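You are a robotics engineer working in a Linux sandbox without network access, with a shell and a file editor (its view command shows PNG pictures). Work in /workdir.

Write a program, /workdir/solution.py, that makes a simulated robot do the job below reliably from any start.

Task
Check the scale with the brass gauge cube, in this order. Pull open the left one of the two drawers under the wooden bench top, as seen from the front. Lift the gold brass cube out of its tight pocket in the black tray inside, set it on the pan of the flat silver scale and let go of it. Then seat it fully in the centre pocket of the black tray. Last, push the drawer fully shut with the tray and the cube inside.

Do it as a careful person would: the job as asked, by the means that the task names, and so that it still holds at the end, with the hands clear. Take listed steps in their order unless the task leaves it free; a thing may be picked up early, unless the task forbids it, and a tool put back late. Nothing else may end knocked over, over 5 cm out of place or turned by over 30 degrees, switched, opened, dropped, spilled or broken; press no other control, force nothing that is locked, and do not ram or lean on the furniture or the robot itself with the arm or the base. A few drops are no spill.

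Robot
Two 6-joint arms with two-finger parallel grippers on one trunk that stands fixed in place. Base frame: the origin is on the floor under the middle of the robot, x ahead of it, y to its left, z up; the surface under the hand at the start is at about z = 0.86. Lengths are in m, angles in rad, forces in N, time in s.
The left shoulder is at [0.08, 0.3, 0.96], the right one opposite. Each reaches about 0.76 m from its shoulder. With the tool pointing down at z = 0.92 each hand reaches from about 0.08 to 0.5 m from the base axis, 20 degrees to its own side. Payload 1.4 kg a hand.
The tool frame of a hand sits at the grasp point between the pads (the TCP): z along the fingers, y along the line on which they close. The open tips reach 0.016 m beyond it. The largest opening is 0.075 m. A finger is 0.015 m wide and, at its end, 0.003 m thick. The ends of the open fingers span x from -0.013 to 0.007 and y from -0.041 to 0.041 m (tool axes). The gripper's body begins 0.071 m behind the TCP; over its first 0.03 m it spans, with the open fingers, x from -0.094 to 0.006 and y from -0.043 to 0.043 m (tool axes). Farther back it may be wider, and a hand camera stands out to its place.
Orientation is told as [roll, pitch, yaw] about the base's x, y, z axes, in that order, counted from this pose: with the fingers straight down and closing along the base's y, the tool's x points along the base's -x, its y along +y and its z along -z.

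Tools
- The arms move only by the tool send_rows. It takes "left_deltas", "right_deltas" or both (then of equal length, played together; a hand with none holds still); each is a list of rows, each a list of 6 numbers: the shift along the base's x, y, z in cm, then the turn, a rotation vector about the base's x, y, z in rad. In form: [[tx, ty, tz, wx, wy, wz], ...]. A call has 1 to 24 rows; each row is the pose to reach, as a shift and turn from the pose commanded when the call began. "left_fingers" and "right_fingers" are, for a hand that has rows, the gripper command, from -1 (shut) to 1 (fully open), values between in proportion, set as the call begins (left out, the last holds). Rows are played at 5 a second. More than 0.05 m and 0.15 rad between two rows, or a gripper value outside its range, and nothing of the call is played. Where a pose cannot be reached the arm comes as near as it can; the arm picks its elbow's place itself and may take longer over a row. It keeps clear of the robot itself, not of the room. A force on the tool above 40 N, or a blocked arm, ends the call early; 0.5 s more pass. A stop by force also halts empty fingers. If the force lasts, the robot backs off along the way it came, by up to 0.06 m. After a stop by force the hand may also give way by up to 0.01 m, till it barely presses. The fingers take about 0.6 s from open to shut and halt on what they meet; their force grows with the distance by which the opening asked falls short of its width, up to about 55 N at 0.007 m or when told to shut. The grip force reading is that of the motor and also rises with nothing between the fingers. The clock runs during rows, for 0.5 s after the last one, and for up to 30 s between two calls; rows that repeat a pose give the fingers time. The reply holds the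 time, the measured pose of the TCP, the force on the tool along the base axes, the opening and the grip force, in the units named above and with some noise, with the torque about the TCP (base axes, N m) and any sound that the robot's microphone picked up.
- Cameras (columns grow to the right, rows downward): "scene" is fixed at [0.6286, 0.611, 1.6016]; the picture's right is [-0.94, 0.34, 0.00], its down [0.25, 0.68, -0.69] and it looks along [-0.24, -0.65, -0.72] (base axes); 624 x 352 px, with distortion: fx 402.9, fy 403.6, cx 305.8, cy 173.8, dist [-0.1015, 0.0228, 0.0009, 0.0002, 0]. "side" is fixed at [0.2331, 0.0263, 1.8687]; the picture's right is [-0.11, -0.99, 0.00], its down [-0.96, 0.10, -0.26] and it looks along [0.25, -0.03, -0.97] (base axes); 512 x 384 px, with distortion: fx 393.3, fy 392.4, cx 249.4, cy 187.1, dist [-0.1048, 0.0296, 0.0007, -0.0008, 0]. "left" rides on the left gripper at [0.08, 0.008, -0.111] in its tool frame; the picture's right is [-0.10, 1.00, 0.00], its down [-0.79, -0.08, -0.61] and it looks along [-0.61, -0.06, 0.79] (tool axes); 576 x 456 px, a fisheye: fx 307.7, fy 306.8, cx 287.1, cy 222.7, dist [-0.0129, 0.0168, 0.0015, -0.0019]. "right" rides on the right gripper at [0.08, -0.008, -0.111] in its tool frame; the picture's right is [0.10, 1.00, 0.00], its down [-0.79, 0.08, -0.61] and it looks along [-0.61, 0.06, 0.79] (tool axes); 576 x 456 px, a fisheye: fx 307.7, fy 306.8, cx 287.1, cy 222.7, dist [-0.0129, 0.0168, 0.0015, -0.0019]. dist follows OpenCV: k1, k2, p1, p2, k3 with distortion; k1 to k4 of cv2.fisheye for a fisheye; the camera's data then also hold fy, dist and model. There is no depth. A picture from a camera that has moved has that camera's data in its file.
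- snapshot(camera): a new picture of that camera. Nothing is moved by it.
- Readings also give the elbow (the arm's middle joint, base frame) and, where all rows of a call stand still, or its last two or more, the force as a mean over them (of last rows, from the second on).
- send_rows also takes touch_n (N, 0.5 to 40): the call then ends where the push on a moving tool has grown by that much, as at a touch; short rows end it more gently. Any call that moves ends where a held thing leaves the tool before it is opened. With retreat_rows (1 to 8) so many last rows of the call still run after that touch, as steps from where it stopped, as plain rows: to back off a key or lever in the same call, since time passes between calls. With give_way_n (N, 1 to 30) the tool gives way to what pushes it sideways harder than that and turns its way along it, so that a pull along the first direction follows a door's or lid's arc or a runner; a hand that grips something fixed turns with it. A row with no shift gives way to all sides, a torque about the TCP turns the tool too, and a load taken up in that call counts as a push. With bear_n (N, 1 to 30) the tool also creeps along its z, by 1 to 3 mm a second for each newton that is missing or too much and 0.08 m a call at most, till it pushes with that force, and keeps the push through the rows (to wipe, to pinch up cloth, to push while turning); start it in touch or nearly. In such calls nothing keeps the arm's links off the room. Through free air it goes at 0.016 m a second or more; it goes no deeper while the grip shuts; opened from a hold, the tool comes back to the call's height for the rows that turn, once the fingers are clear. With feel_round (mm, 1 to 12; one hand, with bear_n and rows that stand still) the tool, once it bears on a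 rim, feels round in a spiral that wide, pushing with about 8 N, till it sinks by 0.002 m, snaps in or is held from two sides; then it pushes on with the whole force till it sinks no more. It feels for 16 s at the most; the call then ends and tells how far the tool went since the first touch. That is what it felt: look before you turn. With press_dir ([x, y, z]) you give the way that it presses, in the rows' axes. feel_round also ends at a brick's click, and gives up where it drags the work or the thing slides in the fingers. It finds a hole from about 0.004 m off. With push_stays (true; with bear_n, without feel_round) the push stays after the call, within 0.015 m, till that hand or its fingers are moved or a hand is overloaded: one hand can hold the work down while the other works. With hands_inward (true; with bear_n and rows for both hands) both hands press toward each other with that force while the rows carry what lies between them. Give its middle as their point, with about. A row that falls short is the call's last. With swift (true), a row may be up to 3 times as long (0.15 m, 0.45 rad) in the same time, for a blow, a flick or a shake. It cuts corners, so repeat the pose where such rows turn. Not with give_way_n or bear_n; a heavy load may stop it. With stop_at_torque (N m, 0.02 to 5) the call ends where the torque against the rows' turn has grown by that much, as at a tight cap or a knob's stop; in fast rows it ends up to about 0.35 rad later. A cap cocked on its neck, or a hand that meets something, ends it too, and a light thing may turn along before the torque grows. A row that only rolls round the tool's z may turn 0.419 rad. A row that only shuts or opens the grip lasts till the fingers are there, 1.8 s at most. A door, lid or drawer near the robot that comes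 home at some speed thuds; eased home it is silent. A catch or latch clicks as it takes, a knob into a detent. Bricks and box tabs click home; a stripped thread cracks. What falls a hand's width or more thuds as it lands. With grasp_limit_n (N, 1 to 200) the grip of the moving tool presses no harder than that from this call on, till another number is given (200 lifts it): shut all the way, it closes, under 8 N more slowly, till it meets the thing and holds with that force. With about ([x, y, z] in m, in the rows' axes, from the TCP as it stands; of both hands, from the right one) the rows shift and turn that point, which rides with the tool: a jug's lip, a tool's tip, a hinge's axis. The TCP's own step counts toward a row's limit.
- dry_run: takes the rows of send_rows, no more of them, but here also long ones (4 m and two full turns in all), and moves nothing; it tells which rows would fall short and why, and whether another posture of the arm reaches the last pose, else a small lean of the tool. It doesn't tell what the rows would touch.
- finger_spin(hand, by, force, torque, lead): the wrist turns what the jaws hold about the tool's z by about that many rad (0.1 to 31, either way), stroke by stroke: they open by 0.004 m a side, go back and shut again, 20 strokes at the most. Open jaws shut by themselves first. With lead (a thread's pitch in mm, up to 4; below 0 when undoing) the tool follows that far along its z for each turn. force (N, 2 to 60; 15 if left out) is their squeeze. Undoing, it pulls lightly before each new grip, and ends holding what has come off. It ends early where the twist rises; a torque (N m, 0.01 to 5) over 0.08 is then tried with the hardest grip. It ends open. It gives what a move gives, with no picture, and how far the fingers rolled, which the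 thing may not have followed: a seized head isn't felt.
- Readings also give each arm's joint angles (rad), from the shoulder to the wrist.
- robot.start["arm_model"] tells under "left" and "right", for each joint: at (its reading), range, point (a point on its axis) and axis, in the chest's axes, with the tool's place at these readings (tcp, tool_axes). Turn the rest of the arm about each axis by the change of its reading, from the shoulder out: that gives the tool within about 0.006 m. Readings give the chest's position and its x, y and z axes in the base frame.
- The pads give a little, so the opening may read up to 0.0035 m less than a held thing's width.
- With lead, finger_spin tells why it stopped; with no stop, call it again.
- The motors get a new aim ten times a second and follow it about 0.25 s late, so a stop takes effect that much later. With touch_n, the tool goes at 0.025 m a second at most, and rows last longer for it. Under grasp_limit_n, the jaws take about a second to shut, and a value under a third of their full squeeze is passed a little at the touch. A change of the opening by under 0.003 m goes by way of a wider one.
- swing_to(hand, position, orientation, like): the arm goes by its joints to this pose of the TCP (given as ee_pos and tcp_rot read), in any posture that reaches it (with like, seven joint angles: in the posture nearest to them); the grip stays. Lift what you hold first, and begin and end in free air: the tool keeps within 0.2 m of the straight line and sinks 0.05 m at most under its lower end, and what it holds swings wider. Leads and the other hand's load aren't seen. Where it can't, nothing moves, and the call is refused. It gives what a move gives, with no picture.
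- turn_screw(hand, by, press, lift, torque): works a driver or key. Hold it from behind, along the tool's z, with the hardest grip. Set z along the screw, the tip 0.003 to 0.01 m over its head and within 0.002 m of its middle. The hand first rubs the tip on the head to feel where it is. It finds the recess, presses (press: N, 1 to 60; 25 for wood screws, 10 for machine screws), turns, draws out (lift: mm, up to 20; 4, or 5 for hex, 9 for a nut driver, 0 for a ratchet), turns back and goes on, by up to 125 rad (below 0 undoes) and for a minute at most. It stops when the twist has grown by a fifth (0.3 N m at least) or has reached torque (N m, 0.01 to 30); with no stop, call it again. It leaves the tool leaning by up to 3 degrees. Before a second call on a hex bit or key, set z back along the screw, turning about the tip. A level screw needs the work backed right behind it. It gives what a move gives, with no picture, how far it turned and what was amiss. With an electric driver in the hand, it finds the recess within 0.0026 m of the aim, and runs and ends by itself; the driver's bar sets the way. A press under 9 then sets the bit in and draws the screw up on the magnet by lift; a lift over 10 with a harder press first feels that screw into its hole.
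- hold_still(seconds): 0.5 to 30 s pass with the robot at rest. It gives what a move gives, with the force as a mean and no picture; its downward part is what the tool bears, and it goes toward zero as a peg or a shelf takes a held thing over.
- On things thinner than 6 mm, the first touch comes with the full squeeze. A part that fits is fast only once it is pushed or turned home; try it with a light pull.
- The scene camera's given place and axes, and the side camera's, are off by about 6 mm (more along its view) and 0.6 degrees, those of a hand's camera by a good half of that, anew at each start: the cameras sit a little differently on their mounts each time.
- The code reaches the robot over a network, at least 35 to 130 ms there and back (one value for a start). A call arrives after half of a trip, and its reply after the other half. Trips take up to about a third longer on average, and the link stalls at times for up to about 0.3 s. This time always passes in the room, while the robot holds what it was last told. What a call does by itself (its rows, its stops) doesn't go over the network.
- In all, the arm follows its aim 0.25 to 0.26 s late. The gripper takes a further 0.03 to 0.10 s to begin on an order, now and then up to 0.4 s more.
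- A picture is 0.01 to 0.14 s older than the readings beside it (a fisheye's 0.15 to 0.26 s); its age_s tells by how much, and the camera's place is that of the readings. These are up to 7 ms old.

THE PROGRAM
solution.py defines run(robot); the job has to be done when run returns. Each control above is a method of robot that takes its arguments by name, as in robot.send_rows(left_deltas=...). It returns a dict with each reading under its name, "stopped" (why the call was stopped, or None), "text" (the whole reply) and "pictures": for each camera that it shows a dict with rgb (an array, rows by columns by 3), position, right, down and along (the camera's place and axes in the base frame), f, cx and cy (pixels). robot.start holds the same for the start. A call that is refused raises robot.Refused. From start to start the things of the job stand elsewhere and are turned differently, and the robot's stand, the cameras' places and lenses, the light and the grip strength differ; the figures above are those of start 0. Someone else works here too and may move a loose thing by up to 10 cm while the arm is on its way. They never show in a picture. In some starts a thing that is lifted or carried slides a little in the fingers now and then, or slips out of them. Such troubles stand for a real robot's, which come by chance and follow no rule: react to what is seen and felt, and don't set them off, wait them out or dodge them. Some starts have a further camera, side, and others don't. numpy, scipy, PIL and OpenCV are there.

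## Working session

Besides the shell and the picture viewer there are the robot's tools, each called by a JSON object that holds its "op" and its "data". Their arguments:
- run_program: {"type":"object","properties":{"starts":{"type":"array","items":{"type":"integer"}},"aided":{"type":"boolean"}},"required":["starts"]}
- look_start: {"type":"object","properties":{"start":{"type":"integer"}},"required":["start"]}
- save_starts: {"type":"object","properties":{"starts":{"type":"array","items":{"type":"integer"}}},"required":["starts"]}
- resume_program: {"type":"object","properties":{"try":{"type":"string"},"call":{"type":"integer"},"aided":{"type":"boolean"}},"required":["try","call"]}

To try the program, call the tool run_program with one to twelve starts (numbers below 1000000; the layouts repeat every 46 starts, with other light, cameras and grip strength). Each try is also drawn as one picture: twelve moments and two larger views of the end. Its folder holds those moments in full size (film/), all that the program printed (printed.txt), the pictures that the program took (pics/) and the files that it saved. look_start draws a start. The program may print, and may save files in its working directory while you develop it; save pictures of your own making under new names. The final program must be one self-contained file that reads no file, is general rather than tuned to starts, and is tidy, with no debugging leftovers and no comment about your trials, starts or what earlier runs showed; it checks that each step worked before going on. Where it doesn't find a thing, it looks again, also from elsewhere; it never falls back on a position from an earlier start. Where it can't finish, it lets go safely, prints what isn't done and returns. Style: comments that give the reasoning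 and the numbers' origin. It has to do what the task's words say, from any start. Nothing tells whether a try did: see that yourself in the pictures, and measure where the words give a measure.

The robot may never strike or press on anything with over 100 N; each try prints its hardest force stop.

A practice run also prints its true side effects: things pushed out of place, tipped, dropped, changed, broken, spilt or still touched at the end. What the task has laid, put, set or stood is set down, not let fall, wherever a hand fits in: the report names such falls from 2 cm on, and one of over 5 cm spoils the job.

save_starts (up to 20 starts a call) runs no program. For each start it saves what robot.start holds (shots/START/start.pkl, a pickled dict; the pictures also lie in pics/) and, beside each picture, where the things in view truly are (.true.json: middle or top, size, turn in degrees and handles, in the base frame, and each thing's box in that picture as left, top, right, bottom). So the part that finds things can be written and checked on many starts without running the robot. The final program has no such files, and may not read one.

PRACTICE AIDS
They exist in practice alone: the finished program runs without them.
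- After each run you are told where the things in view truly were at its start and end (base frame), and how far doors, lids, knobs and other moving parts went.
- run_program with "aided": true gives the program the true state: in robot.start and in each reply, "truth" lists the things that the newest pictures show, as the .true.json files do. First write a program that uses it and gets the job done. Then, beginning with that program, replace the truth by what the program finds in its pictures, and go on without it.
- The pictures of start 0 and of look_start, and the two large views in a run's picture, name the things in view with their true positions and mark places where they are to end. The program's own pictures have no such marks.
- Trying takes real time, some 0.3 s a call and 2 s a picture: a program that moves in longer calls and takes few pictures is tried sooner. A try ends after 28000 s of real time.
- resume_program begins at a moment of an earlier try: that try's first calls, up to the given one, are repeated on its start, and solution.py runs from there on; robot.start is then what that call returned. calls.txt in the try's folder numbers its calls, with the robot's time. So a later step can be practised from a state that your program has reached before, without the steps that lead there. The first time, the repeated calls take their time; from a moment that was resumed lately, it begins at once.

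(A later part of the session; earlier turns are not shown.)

```bash
cd /workdir; cat src/40_arm.py src/50_room.py src/60_motion.py
```

```text
# ---------------------------------------------------------------------------
# The arms' build (lengths and ranges from the robot's arm model)
# ---------------------------------------------------------------------------

SIGN = {"left": 1, "right": -1}
SHOULDER = {side: np.array([0.06, 0.3 * sign, 0.96]) for side, sign in SIGN.items()}
SHOULDER_OFFSET, UPPER_ARM, WRIST_LINK = 0.02, 0.264, 0.074
FOREARM, FOREARM_CRANK = np.hypot(0.245, 0.06), np.arctan2(0.06, 0.245)
WRIST_TO_TCP = np.array([0.044, 0, 0.1663])
# Joints: heading, lift, elbow bend, nod, sway, roll.
JOINT_LOW = np.array([-2.5, -1.535, 0, -1.535, -1.535, -2.059])
JOINT_HIGH = np.array([2.5, 2.059, 2.81, 1.535, 1.535, 2.059])


def joints_for(side, P, R):
    """Joint angles for tool poses, and the room left: the angle to the nearest joint limit,
    where a centimetre of spare reach counts as 0.2 rad.  Negative means out of reach."""
    wrist = P - R @ WRIST_TO_TCP - SHOULDER[side]
    heading = np.arctan2(wrist[..., 1], wrist[..., 0])
    M = about(2, -heading) @ R @ TOOL_DOWN
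    pitch = np.arctan2(M[..., 0, 2], M[..., 2, 2])
    sway = -np.arcsin(np.clip(M[..., 1, 2], -1, 1))
    roll = np.arctan2(M[..., 1, 0], M[..., 1, 1])
    out = np.hypot(wrist[..., 0], wrist[..., 1]) - SHOULDER_OFFSET + WRIST_LINK * np.sin(pitch)
    up = wrist[..., 2] + WRIST_LINK * np.cos(pitch)
    span = np.hypot(out, up)
    bend = np.arccos(np.clip((span ** 2 - UPPER_ARM ** 2 - FOREARM ** 2)
                             / (2 * UPPER_ARM * FOREARM), -1, 1))
    lift = np.arctan2(out, up) - np.arctan2(FOREARM * np.sin(bend),
                                            UPPER_ARM + FOREARM * np.cos(bend))
    nod = wrapped(pitch - lift - bend - FOREARM_CRANK + np.pi)
    joints = np.stack([heading, lift, bend, nod, sway, roll], -1)
    room = np.minimum(joints - JOINT_LOW, JOINT_HIGH - joints)
    room[..., 2] = np.minimum(20 * (UPPER_ARM + FOREARM - span), JOINT_HIGH[2] - bend)
    return joints, room.min(-1)


def chain(side, joints):
    """Tool places and axes for joint angles, and points along the arm."""
    heading, lift, bend, nod, sway, roll = np.moveaxis(joints, -1, 0)
    pitch = nod + lift + bend + FOREARM_CRANK - np.pi
    plane = about(2, heading)

    def way(angle):
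        return plane[..., 0] * np.sin(angle)[..., None] + UP * np.cos(angle)[..., None]

    elbow = SHOULDER[side] + SHOULDER_OFFSET * plane[..., 0] + UPPER_ARM * way(lift)
    knuckle = elbow + FOREARM * way(lift + bend)
    wrist = knuckle - WRIST_LINK * way(pitch)
    motor = wrist + 0.06 * way(pitch + np.pi / 2)
    R = plane @ about(1, pitch) @ about(0, sway) @ about(2, roll) @ TOOL_DOWN
    along = [elbow + share * (knuckle - elbow) for share in (0, 0.25, 0.5, 0.75, 1)]
    return wrist + R @ WRIST_TO_TCP, R, np.stack(along + [wrist, motor], -2)


ARM_RADII = [0.05, 0.04, 0.04, 0.04, 0.05, 0.04, 0.04]
# Balls (x, y, z, radius) in the tool's frame that cover a finger (y from its pad; the
# first two are its tip), and the gripper's body with the camera on its stalk.
FINGER_BALLS = np.array([[0.003, 0.001, 0.012, 0.004], [-0.009, 0.001, 0.012, 0.004],
                         [-0.001, 0.005, -0.018, 0.008], [-0.026, 0.005, -0.02, 0.008],
                         [-0.004, 0.011, -0.046, 0.012], [-0.045, 0.011, -0.04, 0.012],
                         [-0.08, 0.011, -0.049, 0.012]])
BODY_BALLS = np.array([[x, y, -0.078, 0.021] for x in (-0.014, -0.074) for y in (-0.026, 0.026)]
                      + [[-0.044, 0, z, 0.031] for z in (-0.105, -0.135)]
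                      + [[x, 0, -0.117, 0.012] for x in (0.0, 0.03, 0.055)]
                      + [[0.085, 0, -0.118, 0.021]])
TIPS, FINGERS = 4, 2 * len(FINGER_BALLS)  # so many of an arm's balls come first


def balls(side, joints, gap, lean):
    """Middles and radii of balls that cover the arm at these joint readings, where the
    readings lean the hand by this much."""
    P, R, arm = chain(side, joints)
    fingers = (FINGER_BALLS + [0, gap / 2, 0, 0])[:, None] * [[1, 1, 1, 1], [1, -1, 1, 1]]
    hand = np.vstack([fingers.reshape(-1, 4), BODY_BALLS])
    middles = P[..., None, :] + hand[:, :3] @ np.swapaxes(R, -1, -2) @ lean
    return np.concatenate([middles, arm], -2), np.r_[hand[:, 3], ARM_RADII]


# ---------------------------------------------------------------------------
# Obstacles
# ---------------------------------------------------------------------------

# Boxes as (low corner, high corner).  The robot's own: shoulder beam, column and mast.
TRUNK = [((-0.07, -0.425, 0.81), (0.167, 0.425, 0.89)), ((-0.07, -0.07, 0), (0.07, 0.07, 0.81)),
         ((-0.06, -0.03, 0.89), (0.0, 0.03, 2.0))]
# The bench: its top, what is under it, the second drawer's handle, and the tall
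# instruments along its back.
BENCH = [((BENCH_EDGE, -1.2, SLAB_BOTTOM), (0.8, BENCH_LEFT_END, BENCH_TOP)),
         ((PANEL_FRONT, -1.2, 0), (0.8, BENCH_LEFT_END, SLAB_BOTTOM)),
         ((-0.006, -0.78, 0.745), (PANEL_FRONT, -0.64, 0.77)),
         ((0.28, -1.2, BENCH_TOP), (0.8, BENCH_LEFT_END, 1.4))]
DRAWER = [((PANEL_FRONT, -0.35, PANEL_BOTTOM), (PANEL_BACK, 0.35, PANEL_TOP)),
          ((PANEL_BACK, -0.34, PANEL_BOTTOM), (0.55, -DRAWER_HALF_WIDTH, WALL_TOP)),
          ((PANEL_BACK, DRAWER_HALF_WIDTH, PANEL_BOTTOM), (0.55, 0.34, WALL_TOP)),
          ((PANEL_BACK, -0.34, PANEL_BOTTOM), (0.55, 0.34, DRAWER_FLOOR))]
HANDLE = [((-0.006, -0.07, 0.745), (PANEL_FRONT, 0.07, 0.77))]
# The tray is as high as the cubes in it, and the scale as its button.
TRAY = [((-TRAY_SIDE / 2, -TRAY_SIDE / 2, -TRAY_THICKNESS),
         (TRAY_SIDE / 2, TRAY_SIDE / 2, CUBE - POCKET_DEPTH))]
SCALE = [((-SCALE_SIZE[0] / 2, -SCALE_SIZE[1] / 2, BENCH_TOP - SCALE_TOP),
          (SCALE_SIZE[0] / 2, SCALE_SIZE[1] / 2, 0.003))]


def distance(points, boxes):
    """From each point to the nearest box; negative inside one."""
    nearest = np.inf
    for low, high in boxes:
        x, y, z = (np.maximum(a - points[..., i], points[..., i] - b)
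                   for i, (a, b) in enumerate(zip(low, high)))
        outside = np.sqrt(np.maximum(x, 0) ** 2 + np.maximum(y, 0) ** 2 + np.maximum(z, 0) ** 2)
        nearest = np.minimum(nearest, outside + np.minimum(np.maximum(np.maximum(x, y), z), 0))
    return nearest


def widest_opening(bench):
    """How far the drawer can come out before its front meets the robot's shoulder beam."""
    out = np.arange(0, DRAWER_TRAVEL - 0.005, 0.005)
    rim = np.linspace((PANEL_FRONT, -0.335, PANEL_TOP), (PANEL_FRONT, 0.335, PANEL_TOP), 15)
    free = bench.place(rim - out[:, None, None] * FORWARD)[..., 0].min(1) > 0.16
    return out[max(np.cumprod(free).sum() - 1, 0)]


class Stand:
    """The tray or the scale: a flat thing for the cube to stand on, by which a hand also
    takes its bearings.  Its top, the cube's foot on it and the ground round it are heights."""

    def __init__(self, name, find, boxes, top, foot, ground):
        self.name, self.find, self.boxes = name, find, boxes
        self.top, self.foot, self.ground = top, foot, ground
        self.pose, self.lost = None, True

    def put(self, pose):
        self.pose, self.lost = upright([*pose.p[:2], self.top], pose.yaw), False

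    def footing(self, point):
        """The height at which a cube at this point stands."""
        on_it = self.pose is not None and distance(self.pose.local(point) * [1, 1, 0], self.boxes) < 0
        return self.foot if on_it else self.ground


class Room:
    """What is known of the workplace.  Places of things are kept in the bench's frame."""

    def __init__(self):
        self.opening = 0.0
        self.tray = Stand("tray", find_tray, TRAY, TRAY_TOP, TRAY_TOP - POCKET_DEPTH, DRAWER_FLOOR)
        self.scale = Stand("scale", find_scale, SCALE, SCALE_TOP, SCALE_TOP, BENCH_TOP)
        self.cube = None
        self.arms = []

    def stand_near(self, point):
        return self.scale if point[2] > SLAB_BOTTOM else self.tray

    def slide_to(self, opening):
        """Note a new opening of the drawer; what lies in it goes along."""
        by, self.opening = (self.opening - opening) * FORWARD, opening
        if self.tray.pose is not None:
            self.tray.pose = self.tray.pose.shifted(by)
        if self.cube is not None and self.cube.p[2] < SLAB_BOTTOM:
            self.cube = self.cube.shifted(by)

    def clearance(self, arm, joints, gap, working=False, opening=None):
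        """The least distance of the arm from anything, for each set of joint angles.
        At work, the fingertips may touch, and the fingers may go between the cubes."""
        middles, radii = balls(arm.side, joints, gap, arm.lean)
        on_bench = arm.bench.local(middles)
        opening = np.asarray(self.opening if opening is None else opening)
        in_drawer = on_bench + opening[..., None, None] * FORWARD
        # The controller keeps a centimetre or so from the trunk by itself.
        found = [distance(middles, TRUNK) - 0.01, distance(on_bench, BENCH + self.clutter()),
                 distance(in_drawer, DRAWER)]
        fine = [distance(in_drawer, HANDLE)]
        for stand, group in ((self.tray, fine), (self.scale, found)):
            if stand.pose is not None:
                group.append(distance(stand.pose.local(on_bench), stand.boxes))
        found = np.min(found, 0)
        first = FINGERS if working else 0
        found[..., first:] = np.minimum(found, np.min(fine, 0))[..., first:]
        return (found - radii)[..., TIPS if working else 0:].min(-1)

    def clutter(self):
        """Hand tools up to 0.09 m high may lie on the top, except right beside the scale."""
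        spans = [(-1.2, BENCH_LEFT_END)]
        if self.scale.pose is not None:
            middle = self.scale.pose.p[1]
            spans = [(-1.2, middle - 0.22), (middle + 0.33, BENCH_LEFT_END)]
        return [((0.0, low, BENCH_TOP), (0.8, high, BENCH_TOP + 0.09)) for low, high in spans]

    def overhang(self, points):
        """How far points lie outside the ground plan of the open drawer and the top behind it."""
        side = DRAWER_HALF_WIDTH - 0.04
        plan = [((PANEL_BACK - self.opening + 0.04, -side, 0), (0.8, side, 2)),
                ((BENCH_EDGE + 0.04, -1.2, 0), (0.8, side, 2))]
        return np.maximum(distance(points, plan), 0)

# ---------------------------------------------------------------------------
# Moving
# ---------------------------------------------------------------------------

FULL_GAP = 0.075
SAG = 0.01 * UP  # the tool usually rests so far under its command


class Trouble(Exception):
    """A step did not work out; its caller may look again and retry."""


def backing(R):
    """The way to back off from work: halfway between upward and along the fingers."""
    return unit(UP - R[..., 2])


class Arm:
    """One arm.  Its pose and aim, and the goals of its moves, are in terms of its readings.
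    The tool truly lies some millimetres and some degrees off those: the first is taken up
    in where this arm places the bench, and the second in its lean."""

    def __init__(self, robot, side, room):
        self.robot, self.side, self.room = robot, side, room
        self.bench = upright((2, 0, 0))  # out of reach, until it is found
        self.lean = np.eye(3)
        self.clicks = 0
        self.read(robot.start)
        self.aim = self.pose
        picture = robot.start["pictures"][side]
        self.mount = self.camera_pose(picture).inverse() @ self.pose
        # Folded up at its own side, it is out of the other arm's way.
        self.rest = Pose(np.array([0.24, 0.44 * SIGN[side], 1.1]),
                         pointing(0.65 * SIGN[side], 35 * DEG))
        self.random = np.random.default_rng(0)
        room.arms.append(self)

    @staticmethod
    def camera_pose(picture):
        axes = np.array([picture[name] for name in ("right", "down", "along")], float)
        return Pose(np.array(picture["position"], float), turn(turn_vector(axes.T)))

    def read(self, reply):
        R = Rotation.from_euler("xyz", reply[self.side + "_tcp_rot"]).as_matrix() @ TOOL_DOWN
        self.pose = Pose(np.array(reply[self.side + "_ee_pos"], float), R)
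        self.gap = reply[self.side + "_finger_gap"]

    @property
    def joints(self):
        return joints_for(self.side, *self.pose)[0]

    @property
    def other(self):
        return next(arm for arm in self.room.arms if arm is not self)

    def bounds(self):
        middles, radii = balls(self.side, self.joints, self.gap, self.lean)
        return (middles - radii[:, None]).min(0), (middles + radii[:, None]).max(0)

    @property
    def tool(self):
        """The tool's true pose in the bench's frame."""
        return Pose(self.bench.local(self.pose.p), (self.lean @ self.bench.R).T @ self.pose.R)

    def reading(self, tool):
        """What the readings say when the tool has this pose in the bench's frame."""
        return Pose(self.bench.place(tool.p), self.lean @ self.bench.R @ tool.R)

    def adopt(self, tool):
        """Take the tool to have this pose in the bench's frame just now."""
        self.bench = self.bench.shifted(self.pose.p - self.bench.place(tool.p))
        self.lean = self.pose.R @ (self.bench.R @ tool.R).T

    def look(self):
        """A picture from the hand, told in the bench's frame."""
        time.sleep(0.4)  # a picture is up to 0.26 s old, and the arm has only just stopped
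        picture = self.robot.snapshot(camera=self.side)["pictures"][self.side]
        self.pose = self.camera_pose(picture) @ self.mount
        view = View(picture, self.pose, self.gap)
        view.refer_to(self.pose @ self.tool.inverse())
        return view

    def within_reach(self, pose):
        joints, room = joints_for(self.side, *pose)
        if room > 0.02:
            return pose
        low = JOINT_LOW + [0.02, 0.02, 0.12, 0.02, 0.02, 0.02]  # never a dead straight elbow
        straighter = max(low[2] - joints[2], 0)
        joints = joints - straighter / 2 * np.array([0, 1, 0, 1, 0, 0])
        return Pose(*chain(self.side, np.clip(joints, low, JOINT_HIGH - 0.02))[:2])

    def follow(self, poses, gap=None, **options):
        """Play poses, five a second.  Tells whether the arm got through them."""
        if gap is not None:
            options[self.side + "_fingers"] = float(np.clip(2 * gap / FULL_GAP - 1, -1, 1))
        for first in range(0, len(poses), 24):
            part = poses[first:first + 24]
            rows = [np.r_[100 * (p - self.aim.p), turn_vector(R @ self.aim.R.T)].tolist()
                    for p, R in part]
            try:
                reply = self.robot.send_rows(**{self.side + "_deltas": rows}, **options)
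            except self.robot.Refused as refusal:
                raise Trouble(f"a move was refused ({refusal})") from None
            self.read(reply)
            self.clicks += "click" in reply["text"]
            if reply["stopped"] or "out of reach" in reply["text"]:
                self.aim = self.pose  # the command now lies about where the tool got to
                return False
            self.aim = part[-1]
        return True

    def line(self, *goals, step=0.02, **options):
        """Command straight ways through goals, in rows of at most step (m) and 0.12 rad."""
        poses = [self.aim]
        for goal in map(self.within_reach, goals):
            start = poses[-1]
            shift, spin = goal.p - start.p, turn_vector(goal.R @ start.R.T)
            count = 1 + int(max(np.linalg.norm(shift) / step, np.linalg.norm(spin) / 0.12))
            poses += [Pose(start.p + share * shift, turn(share * spin) @ start.R)
                      for share in np.arange(1, count + 1) / count]
        return self.follow(poses[1:], **options)

    def grip(self, gap, rows=4, **options):
        self.follow([self.aim] * rows, gap, **options)

    def press(self, way, force, within=0.1):
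        """Creep along way, by this much at most, until a catch clicks, or the tool stands still
        and bears on something with this much more force than before."""
        start, clicks = self.pose.p, self.clicks
        while (self.pose.p - start) @ way < within:
            before = self.pose.p
            self.follow([self.aim] * 6, bear_n=force, press_dir=way.tolist())
            self.aim = self.pose
            if (self.pose.p - before) @ way < 0.0015 or self.clicks > clicks:
                return
        raise Trouble(f"the {self.side} hand met nothing where it pressed")

    def withdraw(self, by):
        self.nudge(self.pose.shifted(by * backing(self.pose.R)))

    # Shoulder and elbow stick and slip by some millimetres, while the wrist follows at once, so
    # a short straight move comes out crooked.  Near the pocket, the shoulder alone therefore
    # raises and lowers the tool: however jerkily it does so, the tool stays on one arc.

    @property
    def stoop(self):
        """The change of the joint angles per metre that the tool is lowered on that arc."""
        return np.eye(6)[1] / np.linalg.norm((self.pose.p - SHOULDER[self.side])[:2])

    def bend(self, change):
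        if not self.line(Pose(*chain(self.side, joints_for(self.side, *self.aim)[0] + change)[:2]),
                         step=0.005):
            raise Trouble(f"the {self.side} hand was stopped at its work")

    def lift(self, by):
        """Rise by about so much; the first centimetres of command may only undo friction."""
        goal = self.pose.p[2] + by
        for _ in range(7):
            if self.pose.p[2] < goal - 0.002:
                self.bend(-self.stoop * max(goal - self.pose.p[2], 0.006))

    def descend(self, goal, short):
        """Get on the arc through goal, and come down it until short of goal, or until the
        command has run 0.01 m ahead because the tool has landed (which presses with 5 N).
        The tool may pitch by 3 degrees, if that lets the elbow stay as it is."""
        pitches = about(2, self.joints[0]) @ about(1, np.linspace(-3, 3, 61) * DEG)
        options = joints_for(self.side, goal.p, pitches @ about(2, -self.joints[0]) @ goal.R)[0]
        ahead = 0.0
        for _ in range(25):
            change = options[np.argmin(abs(options[:, 2] - self.joints[2]))] - self.joints
            down, change[1] = change[1] / self.stoop[1] - short, 0
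            aside = np.linalg.norm(chain(self.side, self.joints + change)[0] - self.pose.p)
            down = min(down, 0.003) if down > 0.002 and aside < 0.003 else 0
            if (not down and aside < 0.0007) or ahead > (0.01 if short < 0 else 0.02):
                return
            height = self.pose.p[2]
            self.bend(change + down * self.stoop)
            ahead = max(ahead + down - 1.5 * (height - self.pose.p[2]), 0) if down else ahead

    def nudge(self, goal, step=0.01, **options):
        """Move by what is missing to goal.  Friction and sag hold the tool off its command;
        that lead is kept, within 0.022 m and 0.1 rad of the usual, which also bounds any push."""
        lead, twist = self.aim.p - self.pose.p - SAG, turn_vector(self.aim.R @ self.pose.R.T)
        lead *= min(1, 0.022 / max(np.linalg.norm(lead), 1e-9))
        twist *= min(1, 0.1 / max(np.linalg.norm(twist), 1e-9))
        return self.line(Pose(goal.p + SAG + lead, turn(twist) @ goal.R), step=step, **options)

    def haul(self, goal):
        """Draw a load on to goal, letting the command lead by as much as that takes, and
        then ease off, so that the hand does not spring away when it lets go."""
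        for _ in range(3):
            missing = goal - self.pose.p
            if np.linalg.norm(missing) < 0.005 or not self.line(self.aim.shifted(missing)):
                break
        self.line(self.aim.shifted((self.pose.p - self.aim.p) * [0.7, 0.7, 0]))

    def settle(self, goal, tolerance=0.002, rounds=3, **options):
        for _ in range(rounds):
            if not self.nudge(goal, **options):
                return False
            if np.linalg.norm(goal.p - self.pose.p) < tolerance:
                break
        return True

    def route(self, goal, gap, loaded):
        """Joint angles at the corners of a short way to goal that keeps off the obstacles:
        two corners between its ends are drawn at random, ever nearer the best so far."""
        start, (end, room) = joints_for(self.side, *self.aim)[0], joints_for(self.side, *goal)
        if room < -0.2:
            raise Trouble(f"a place is out of the {self.side} arm's reach")
        end = joints_for(self.side, *self.within_reach(goal))[0]
        best = np.linspace(start, end, 4)
        for spread in (0, 0.5, 0.3, 0.2, 0.1, 0.05):
            ways = np.tile(best, (150 if spread else 1, 1, 1))
            ways[1:, 1:3] = np.clip(ways[1:, 1:3] + spread * (
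                self.random.normal(size=(len(ways) - 1, 1, 6))
                + 0.6 * self.random.normal(size=(len(ways) - 1, 2, 6))),
                JOINT_LOW + [0.1, 0.1, 0.3, 0.1, 0.1, 0.1], JOINT_HIGH - 0.1)
            joints = np.concatenate([np.linspace(ways[:, i], ways[:, i + 1], 12, axis=1)
                                     for i in range(3)], 1)
            P = chain(self.side, joints)[0]
            steps = (np.linalg.norm(np.diff(P, axis=1), axis=-1)
                     + 0.1 * np.linalg.norm(np.diff(joints, axis=1), axis=-1))
            middles, radii = balls(self.side, joints, gap, self.lean)
            clear = np.minimum(self.room.clearance(self, joints, gap),
                               (distance(middles, [self.other.bounds()]) - radii).min(-1))
            # The readings may be 0.02 m off, so coming within 0.05 m begins to cost.
            toll = 1 + (np.maximum(0.05 - clear, 0) / 0.01) ** 2 + 200 * (clear < 0)
            if loaded:  # carry low, and over a surface
                toll += 300 * self.room.overhang(self.bench.local(P)) + 10 * np.maximum(
                    P[..., 2] - SCALE_TOP, 0)
            choice = np.argmin(np.sum(steps * (toll[:, 1:] + toll[:, :-1]), 1))
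            best, clear = ways[choice], clear[choice]
            if not spread and not loaded and clear.min() > 0.045:
                break
        if clear.min() < min(clear[0], clear[-1], 0.015) - 0.01:
            raise Trouble(f"the {self.side} arm finds no free way")
        return best

    def swing(self, corners_, step, gap=None):
        """Go through joint angles in rows of at most step (m) and 0.13 rad."""
        fine = np.vstack([np.linspace(a, b, 200) for a, b in zip(corners_, corners_[1:])])
        P, R, _ = chain(self.side, fine)
        turns = np.linalg.norm(turn_vector(R[1:] @ np.swapaxes(R[:-1], 1, 2)), axis=-1)
        rows = np.cumsum(np.maximum(np.linalg.norm(np.diff(P, axis=0), axis=-1) / step,
                                    turns / 0.13))
        picks = np.searchsorted(rows, np.linspace(0, rows[-1], int(rows[-1]) + 2)[1:-1]) + 1
        return self.follow([Pose(P[i], R[i]) for i in [*picks, -1]], gap)

    def travel(self, goal, gap=None, loaded=False):
        """Go to goal round the obstacles."""
        if np.linalg.norm(self.aim.p - self.pose.p) > 0.02:
            self.aim = self.pose  # pressing has moved the command by an untold amount
        for _ in range(3):
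            way = self.route(goal, max(self.gap, gap or 0), loaded)
            if self.swing(way, 0.025 if loaded else 0.04, gap):
                return
            if loaded and self.gap < CUBE / 2:
                raise Trouble("the cube has slipped out of the fingers")
        raise Trouble(f"the {self.side} arm was stopped on its way")

    @property
    def parked(self):
        return np.linalg.norm(self.aim.p - self.rest.p) < 0.02

    def park(self):
        if not self.parked:
            self.travel(self.rest)
```

```bash
cd /workdir; cat src/70_plan.py src/72_transfer.py
```

```text
# ---------------------------------------------------------------------------
# Choosing tool poses, in the bench's frame
# ---------------------------------------------------------------------------

EYE = np.array([0.08, 0.0, -0.111])     # a hand's camera in its tool's frame
SIGHT = np.array([-0.31, 0.0, 0.951])   # the middle of its view that the gripper leaves free
HANDLE_GAP = 0.05
OUT_OF_THE_QUESTION = 1000              # as a cost


def vantage(arm, target, range_, tilt):
    """The cost of a tool pose, and that pose, from which the arm's camera sees target from
    about range_ away with the fingers near this tilt."""
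    toward = np.arctan2(*(target - arm.bench.local(SHOULDER[arm.side]))[1::-1])
    headings, tilts, ranges = np.array(list(itertools.product(
        toward + np.arange(-60, 61, 15) * DEG, np.arange(0, 61, 5) * DEG, (1, 1.15, 1.3, 1.5)))).T
    R = pointing(headings, tilts)
    P = target - (range_ * ranges)[:, None] * (R @ SIGHT) - R @ EYE
    joints, room = joints_for(arm.side, *arm.reading(Pose(P, R)))
    clear = arm.room.clearance(arm, joints, FULL_GAP)
    cost = (abs(tilts - tilt) + 0.3 * abs(wrapped(headings)) + ranges
            + 10 * np.maximum(0.25 - room, 0) + 100 * np.maximum(0.05 - clear, 0))
    best = np.argmin(cost)
    return cost[best], Pose(P[best], R[best])


def plan_pull(arm):
    """The arm's best way to draw the handle out: (merit, tool poses).
    The jaws close on the bar from above and below, nearly level to pass under the top,
    and pivot down about it on the way so that the wrist stays off the trunk."""
    out = np.arange(0, widest_opening(arm.bench) + 0.005, 0.01)
    options = np.array(list(itertools.product(
        (-90, 90), range(-40, 41, 10), (70, 78, 86), (10, 20, 30, 45, 60), (-0.02, 0, 0.02))))
    roll, swivel, first, last = options.T[:4, :, None] * DEG
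    aside = options[:, 4:]
    tilt = first + (last - first) * np.clip((out - 0.03) / 0.35, 0, 1)
    R = pointing(0, tilt) @ about(2, roll) @ about(1, swivel)
    P = np.stack(np.broadcast_arrays(0.003 - out, aside, HANDLE_HEIGHT), -1)
    joints, room = joints_for(arm.side, *arm.reading(Pose(P, R)))
    before = joints_for(arm.side, *arm.reading(Pose(P[:, 0] - 0.1 * R[:, 0, :, 2], R[:, 0])))[1]
    # The pads reach 0.016 m beyond the TCP, so a grip 0.007 m short still holds.
    usable = np.flatnonzero((room[:, 0] > -0.14) & (before > 0.1))
    if not len(usable):
        return -np.inf, []
    joints, room = joints[usable], room[usable]
    free = arm.room.clearance(arm, joints, 0.012, True, out) > 0.008
    count = np.cumprod(free & ((room > 0.15) | (out < 0.03)), 1).sum(1)
    under_top = arm.room.clearance(arm, joints[:, 0], HANDLE_GAP, True, 0.0)
    merit = (0.01 * count + 3 * np.minimum(under_top, 0.02) + 0.2 * np.minimum(room[:, 0], 0.3)
             - (0.05 * abs(swivel) + 0.5 * abs(aside) + 0.02 * (first - last))[usable, 0])
    best = np.argmax(merit)
    return merit[best], [Pose(p, r) for p, r in zip(P[usable[best]], R[usable[best]])][:count[best]]


def strain(arm, P, R, gap, opening=None):
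    """What it costs to work at tool poses near obstacles or joint limits.
    The balls overstate the arm, and a grip a few millimetres short still holds, so a
    slightly negative clearance or room is dear but not ruled out."""
    joints, room = joints_for(arm.side, *arm.reading(Pose(P, R)))
    clear, usable = np.full(room.shape, -0.01), room > -0.12
    if opening is not None:
        opening = np.broadcast_to(opening, room.shape)[usable]
    if usable.any():
        clear[usable] = arm.room.clearance(arm, joints[usable], gap, True, opening)
    shortfalls = ((0.03 - clear) / 0.01, (0.008 - clear) / 0.002, (0.3 - room) / 0.1, -room / 0.02)
    return sum(np.maximum(s, 0) ** 2 for s in shortfalls) + OUT_OF_THE_QUESTION * (clear < -0.006)


def best_way(costs, P, R):
    best = np.argmin(costs)
    return costs[best], [Pose(p, r) for p, r in zip(*(
        np.broadcast_to(a, P.shape[:2] + a.shape[2:])[best] for a in (P, R)))]


def plan_slide(arm, to):
    """The arm's best way to move the drawer by its rim, where the handle is too near the
    trunk: (cost, tool poses, the first and the last above the rim)."""
    out = np.r_[arm.room.opening, np.linspace(arm.room.opening, to, 5), to]
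    rise = np.array([0.05, 0, 0, 0, 0, 0, 0.05]) - 0.012
    grips = [(x, side * (DRAWER_HALF_WIDTH + 0.005), WALL_TOP, heading, tilt)
             for x in np.arange(0.1, 0.36, 0.02) for side in (1, -1) for heading in (0, 180)
             for tilt in (0, 15, 30, 45)]
    grips += [((PANEL_FRONT + PANEL_BACK) / 2, y, PANEL_TOP, heading, tilt)
              for y in np.arange(-0.28, 0.29, 0.04) for heading in (-90, 90) for tilt in (0, 15, 30)]
    grips = np.array(grips)[:, None]
    P = grips[..., :3] - out[:, None] * FORWARD + rise[:, None] * UP
    R = pointing(grips[..., 3] * DEG, grips[..., 4] * DEG)
    return best_way(strain(arm, P, R, FULL_GAP, out).max(1) + grips[:, 0, 4] / 60, P, R)


def plan_push(arm, opening):
    """The arm's best way to push the drawer shut with its closed fingertips, beside the
    handle: (cost, tool poses, the first two in front of the panel).
    The fingers start steep, between the trunk and the panel, and end flat, under the top."""
    out = np.r_[opening + 0.03, opening + 0.03, np.linspace(opening, 0, 12)]
    options = np.array(list(itertools.product(
        (-90, 0, 90), (-30, 0, 30), (5, 20, 40, 60), (60, 75), (-0.3, -0.21, -0.12, 0.12, 0.21, 0.3))))
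    roll, heading, first, last = options.T[:4, :, None] * DEG
    R = pointing(heading, last + (first - last) * np.minimum(out / opening, 1)) @ about(2, roll)
    tips = np.stack(np.broadcast_arrays(PANEL_FRONT - out, options[:, 4:], 0.775), -1)
    tips[:, 0, 2] += 0.07
    P = tips - R @ [0, 0, 0.016]
    costs = strain(arm, P, R, 0.0, np.minimum(out - 0.02, opening))
    return best_way(costs.max(1) + costs.mean(1) + (abs(heading) + 0.5 * (last - first))[:, 0], P, R)


# Carrying the cube.  The arms reach the pan only with the fingers tilted, often further
# than there is room for in the drawer.  A cube set down somewhat aslant rocks flat when
# let go; where that is not enough, it rests on the drawer's floor for a new grip.

TILTS = np.arange(-8, 69, 4) * DEG
WORK_GAP = 0.046                        # 0.01 m to spare on either side of the cube
HOLD = np.array([-0.003, 0.0, 0.006])   # the middle of the pads' ends, in the tool's frame
STAND_OFF = 0.11                        # a hand first looks from here: its reading may be 0.04 m off
TIP_RISE = 0.011                        # of the fingertips over the cube's foot


def gripping(middle, heading, tilt):
    """Tool places and axes for a grip on a standing cube."""
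    R = pointing(heading, tilt)
    below = np.asarray(0.01 * (np.cos(tilt) + abs(np.sin(tilt))))  # lowest tip, from HOLD
    return middle - R @ HOLD + UP * (below[..., None] + TIP_RISE - CUBE / 2), R


def grip_tilt(held):
    """The fingers' tilt at which a cube with this pose in the tool's frame is upright."""
    return np.arctan2(-held.R[0, 2], -held.R[2, 2])


class Sites:
    """Poses (bench frame) at which the cube may stand, with the cost of each, and the
    effort of a grip there by [arm, site, face, tilt]."""

    def __init__(self, room, cubes, costs=0.0, exact=False):
        self.cubes, self.exact = cubes, exact
        self.costs = costs + np.zeros(len(cubes))
        self.headings = np.array([cube.yaw for cube in cubes])[:, None] + np.arange(4) * np.pi / 2
        P, R = gripping(np.array([cube.p for cube in cubes])[:, None, None],
                        self.headings[..., None], TILTS)
        self.effort = np.array([np.max([strain(arm, P + back * backing(R), R, WORK_GAP)
                                        for back in (0, 0.035, 0.07, STAND_OFF)], 0) for arm in room.arms])
        # The more the fingers tilt, the flatter the camera looks and the worse it judges range.
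        self.effort += (np.maximum(TILTS, 0) / ((15 if exact else 60) * DEG)) ** 2

    def setting(self, arm, held):
        """The cost, by [site, face, tilt], of setting down a cube gripped at tilt held."""
        aslant = abs(TILTS - held)
        return (self.effort[arm] + self.costs[:, None, None] + (aslant / (12 * DEG)) ** 2
                + OUT_OF_THE_QUESTION * (aslant > (2.01 if self.exact else 29) * DEG))

    def taking(self, onward):
        """The cost, by [arm, site, face, tilt], of taking the cube on to one of onward."""
        later = [[min(sites.setting(arm, held).min() for sites in onward) for held in TILTS]
                 for arm in range(2)]
        return self.effort + np.array(later)[:, None, None]

    def leading_to(self, onward):
        self.costs = self.costs + self.taking(onward).min((0, 2, 3))
        return self


def pocket(tray):
    """The pose of a cube seated in the tray's centre pocket."""
    return tray @ upright(UP * (CUBE / 2 - POCKET_DEPTH))


def resting_sites(room, random):
    """Spots on the drawer's floor, clear of its walls and of the tray."""
    spots = random.uniform([PANEL_BACK - room.opening + 0.06, -DRAWER_HALF_WIDTH + 0.06, 0],
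                           [BENCH_EDGE - 0.05, DRAWER_HALF_WIDTH - 0.06, 0], (150, 3))
    spots += UP * (DRAWER_FLOOR + CUBE / 2)
    apart = distance(room.tray.pose.local(spots), TRAY)
    chosen = np.argsort(abs(apart - 0.09) + random.uniform(0, 0.2, len(spots)) + (apart < 0.05))[:60]
    return Sites(room, [upright(spots[i], random.uniform(0, np.pi / 2)) for i in chosen],
                 2.5 + 3 * apart[chosen] + OUT_OF_THE_QUESTION * (apart[chosen] < 0.05))


def destinations(room, weighed):
    """Where the cube may go next, each site priced with all that has to follow it."""
    random = np.random.default_rng(0)
    rests = resting_sites(room, random)
    onward = [Sites(room, [pocket(room.tray.pose)], exact=True)]
    onward.append(copy.copy(rests).leading_to(onward))
    if weighed:
        return onward
    # The cube's middle stays 0.023 m inside the pan's edge, and nearer its middle is better.
    spots = np.array(list(itertools.product((-0.05, -0.035, -0.02, 0), (-0.04, -0.02, 0, 0.02, 0.04),
                                            np.arange(0, 90, 15) * DEG)))
    pan = Sites(room, [room.scale.pose @ upright(PAN_MIDDLE + [x, y, CUBE / 2], yaw)
                       for x, y, yaw in spots], (spots[:, 0] ** 2 + spots[:, 1] ** 2) / 0.04 ** 2)
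    onward = [pan.leading_to(onward)]
    return onward + [rests.leading_to(onward)]


def cheapest(costs):
    return np.unravel_index(np.argmin(costs), costs.shape)
```

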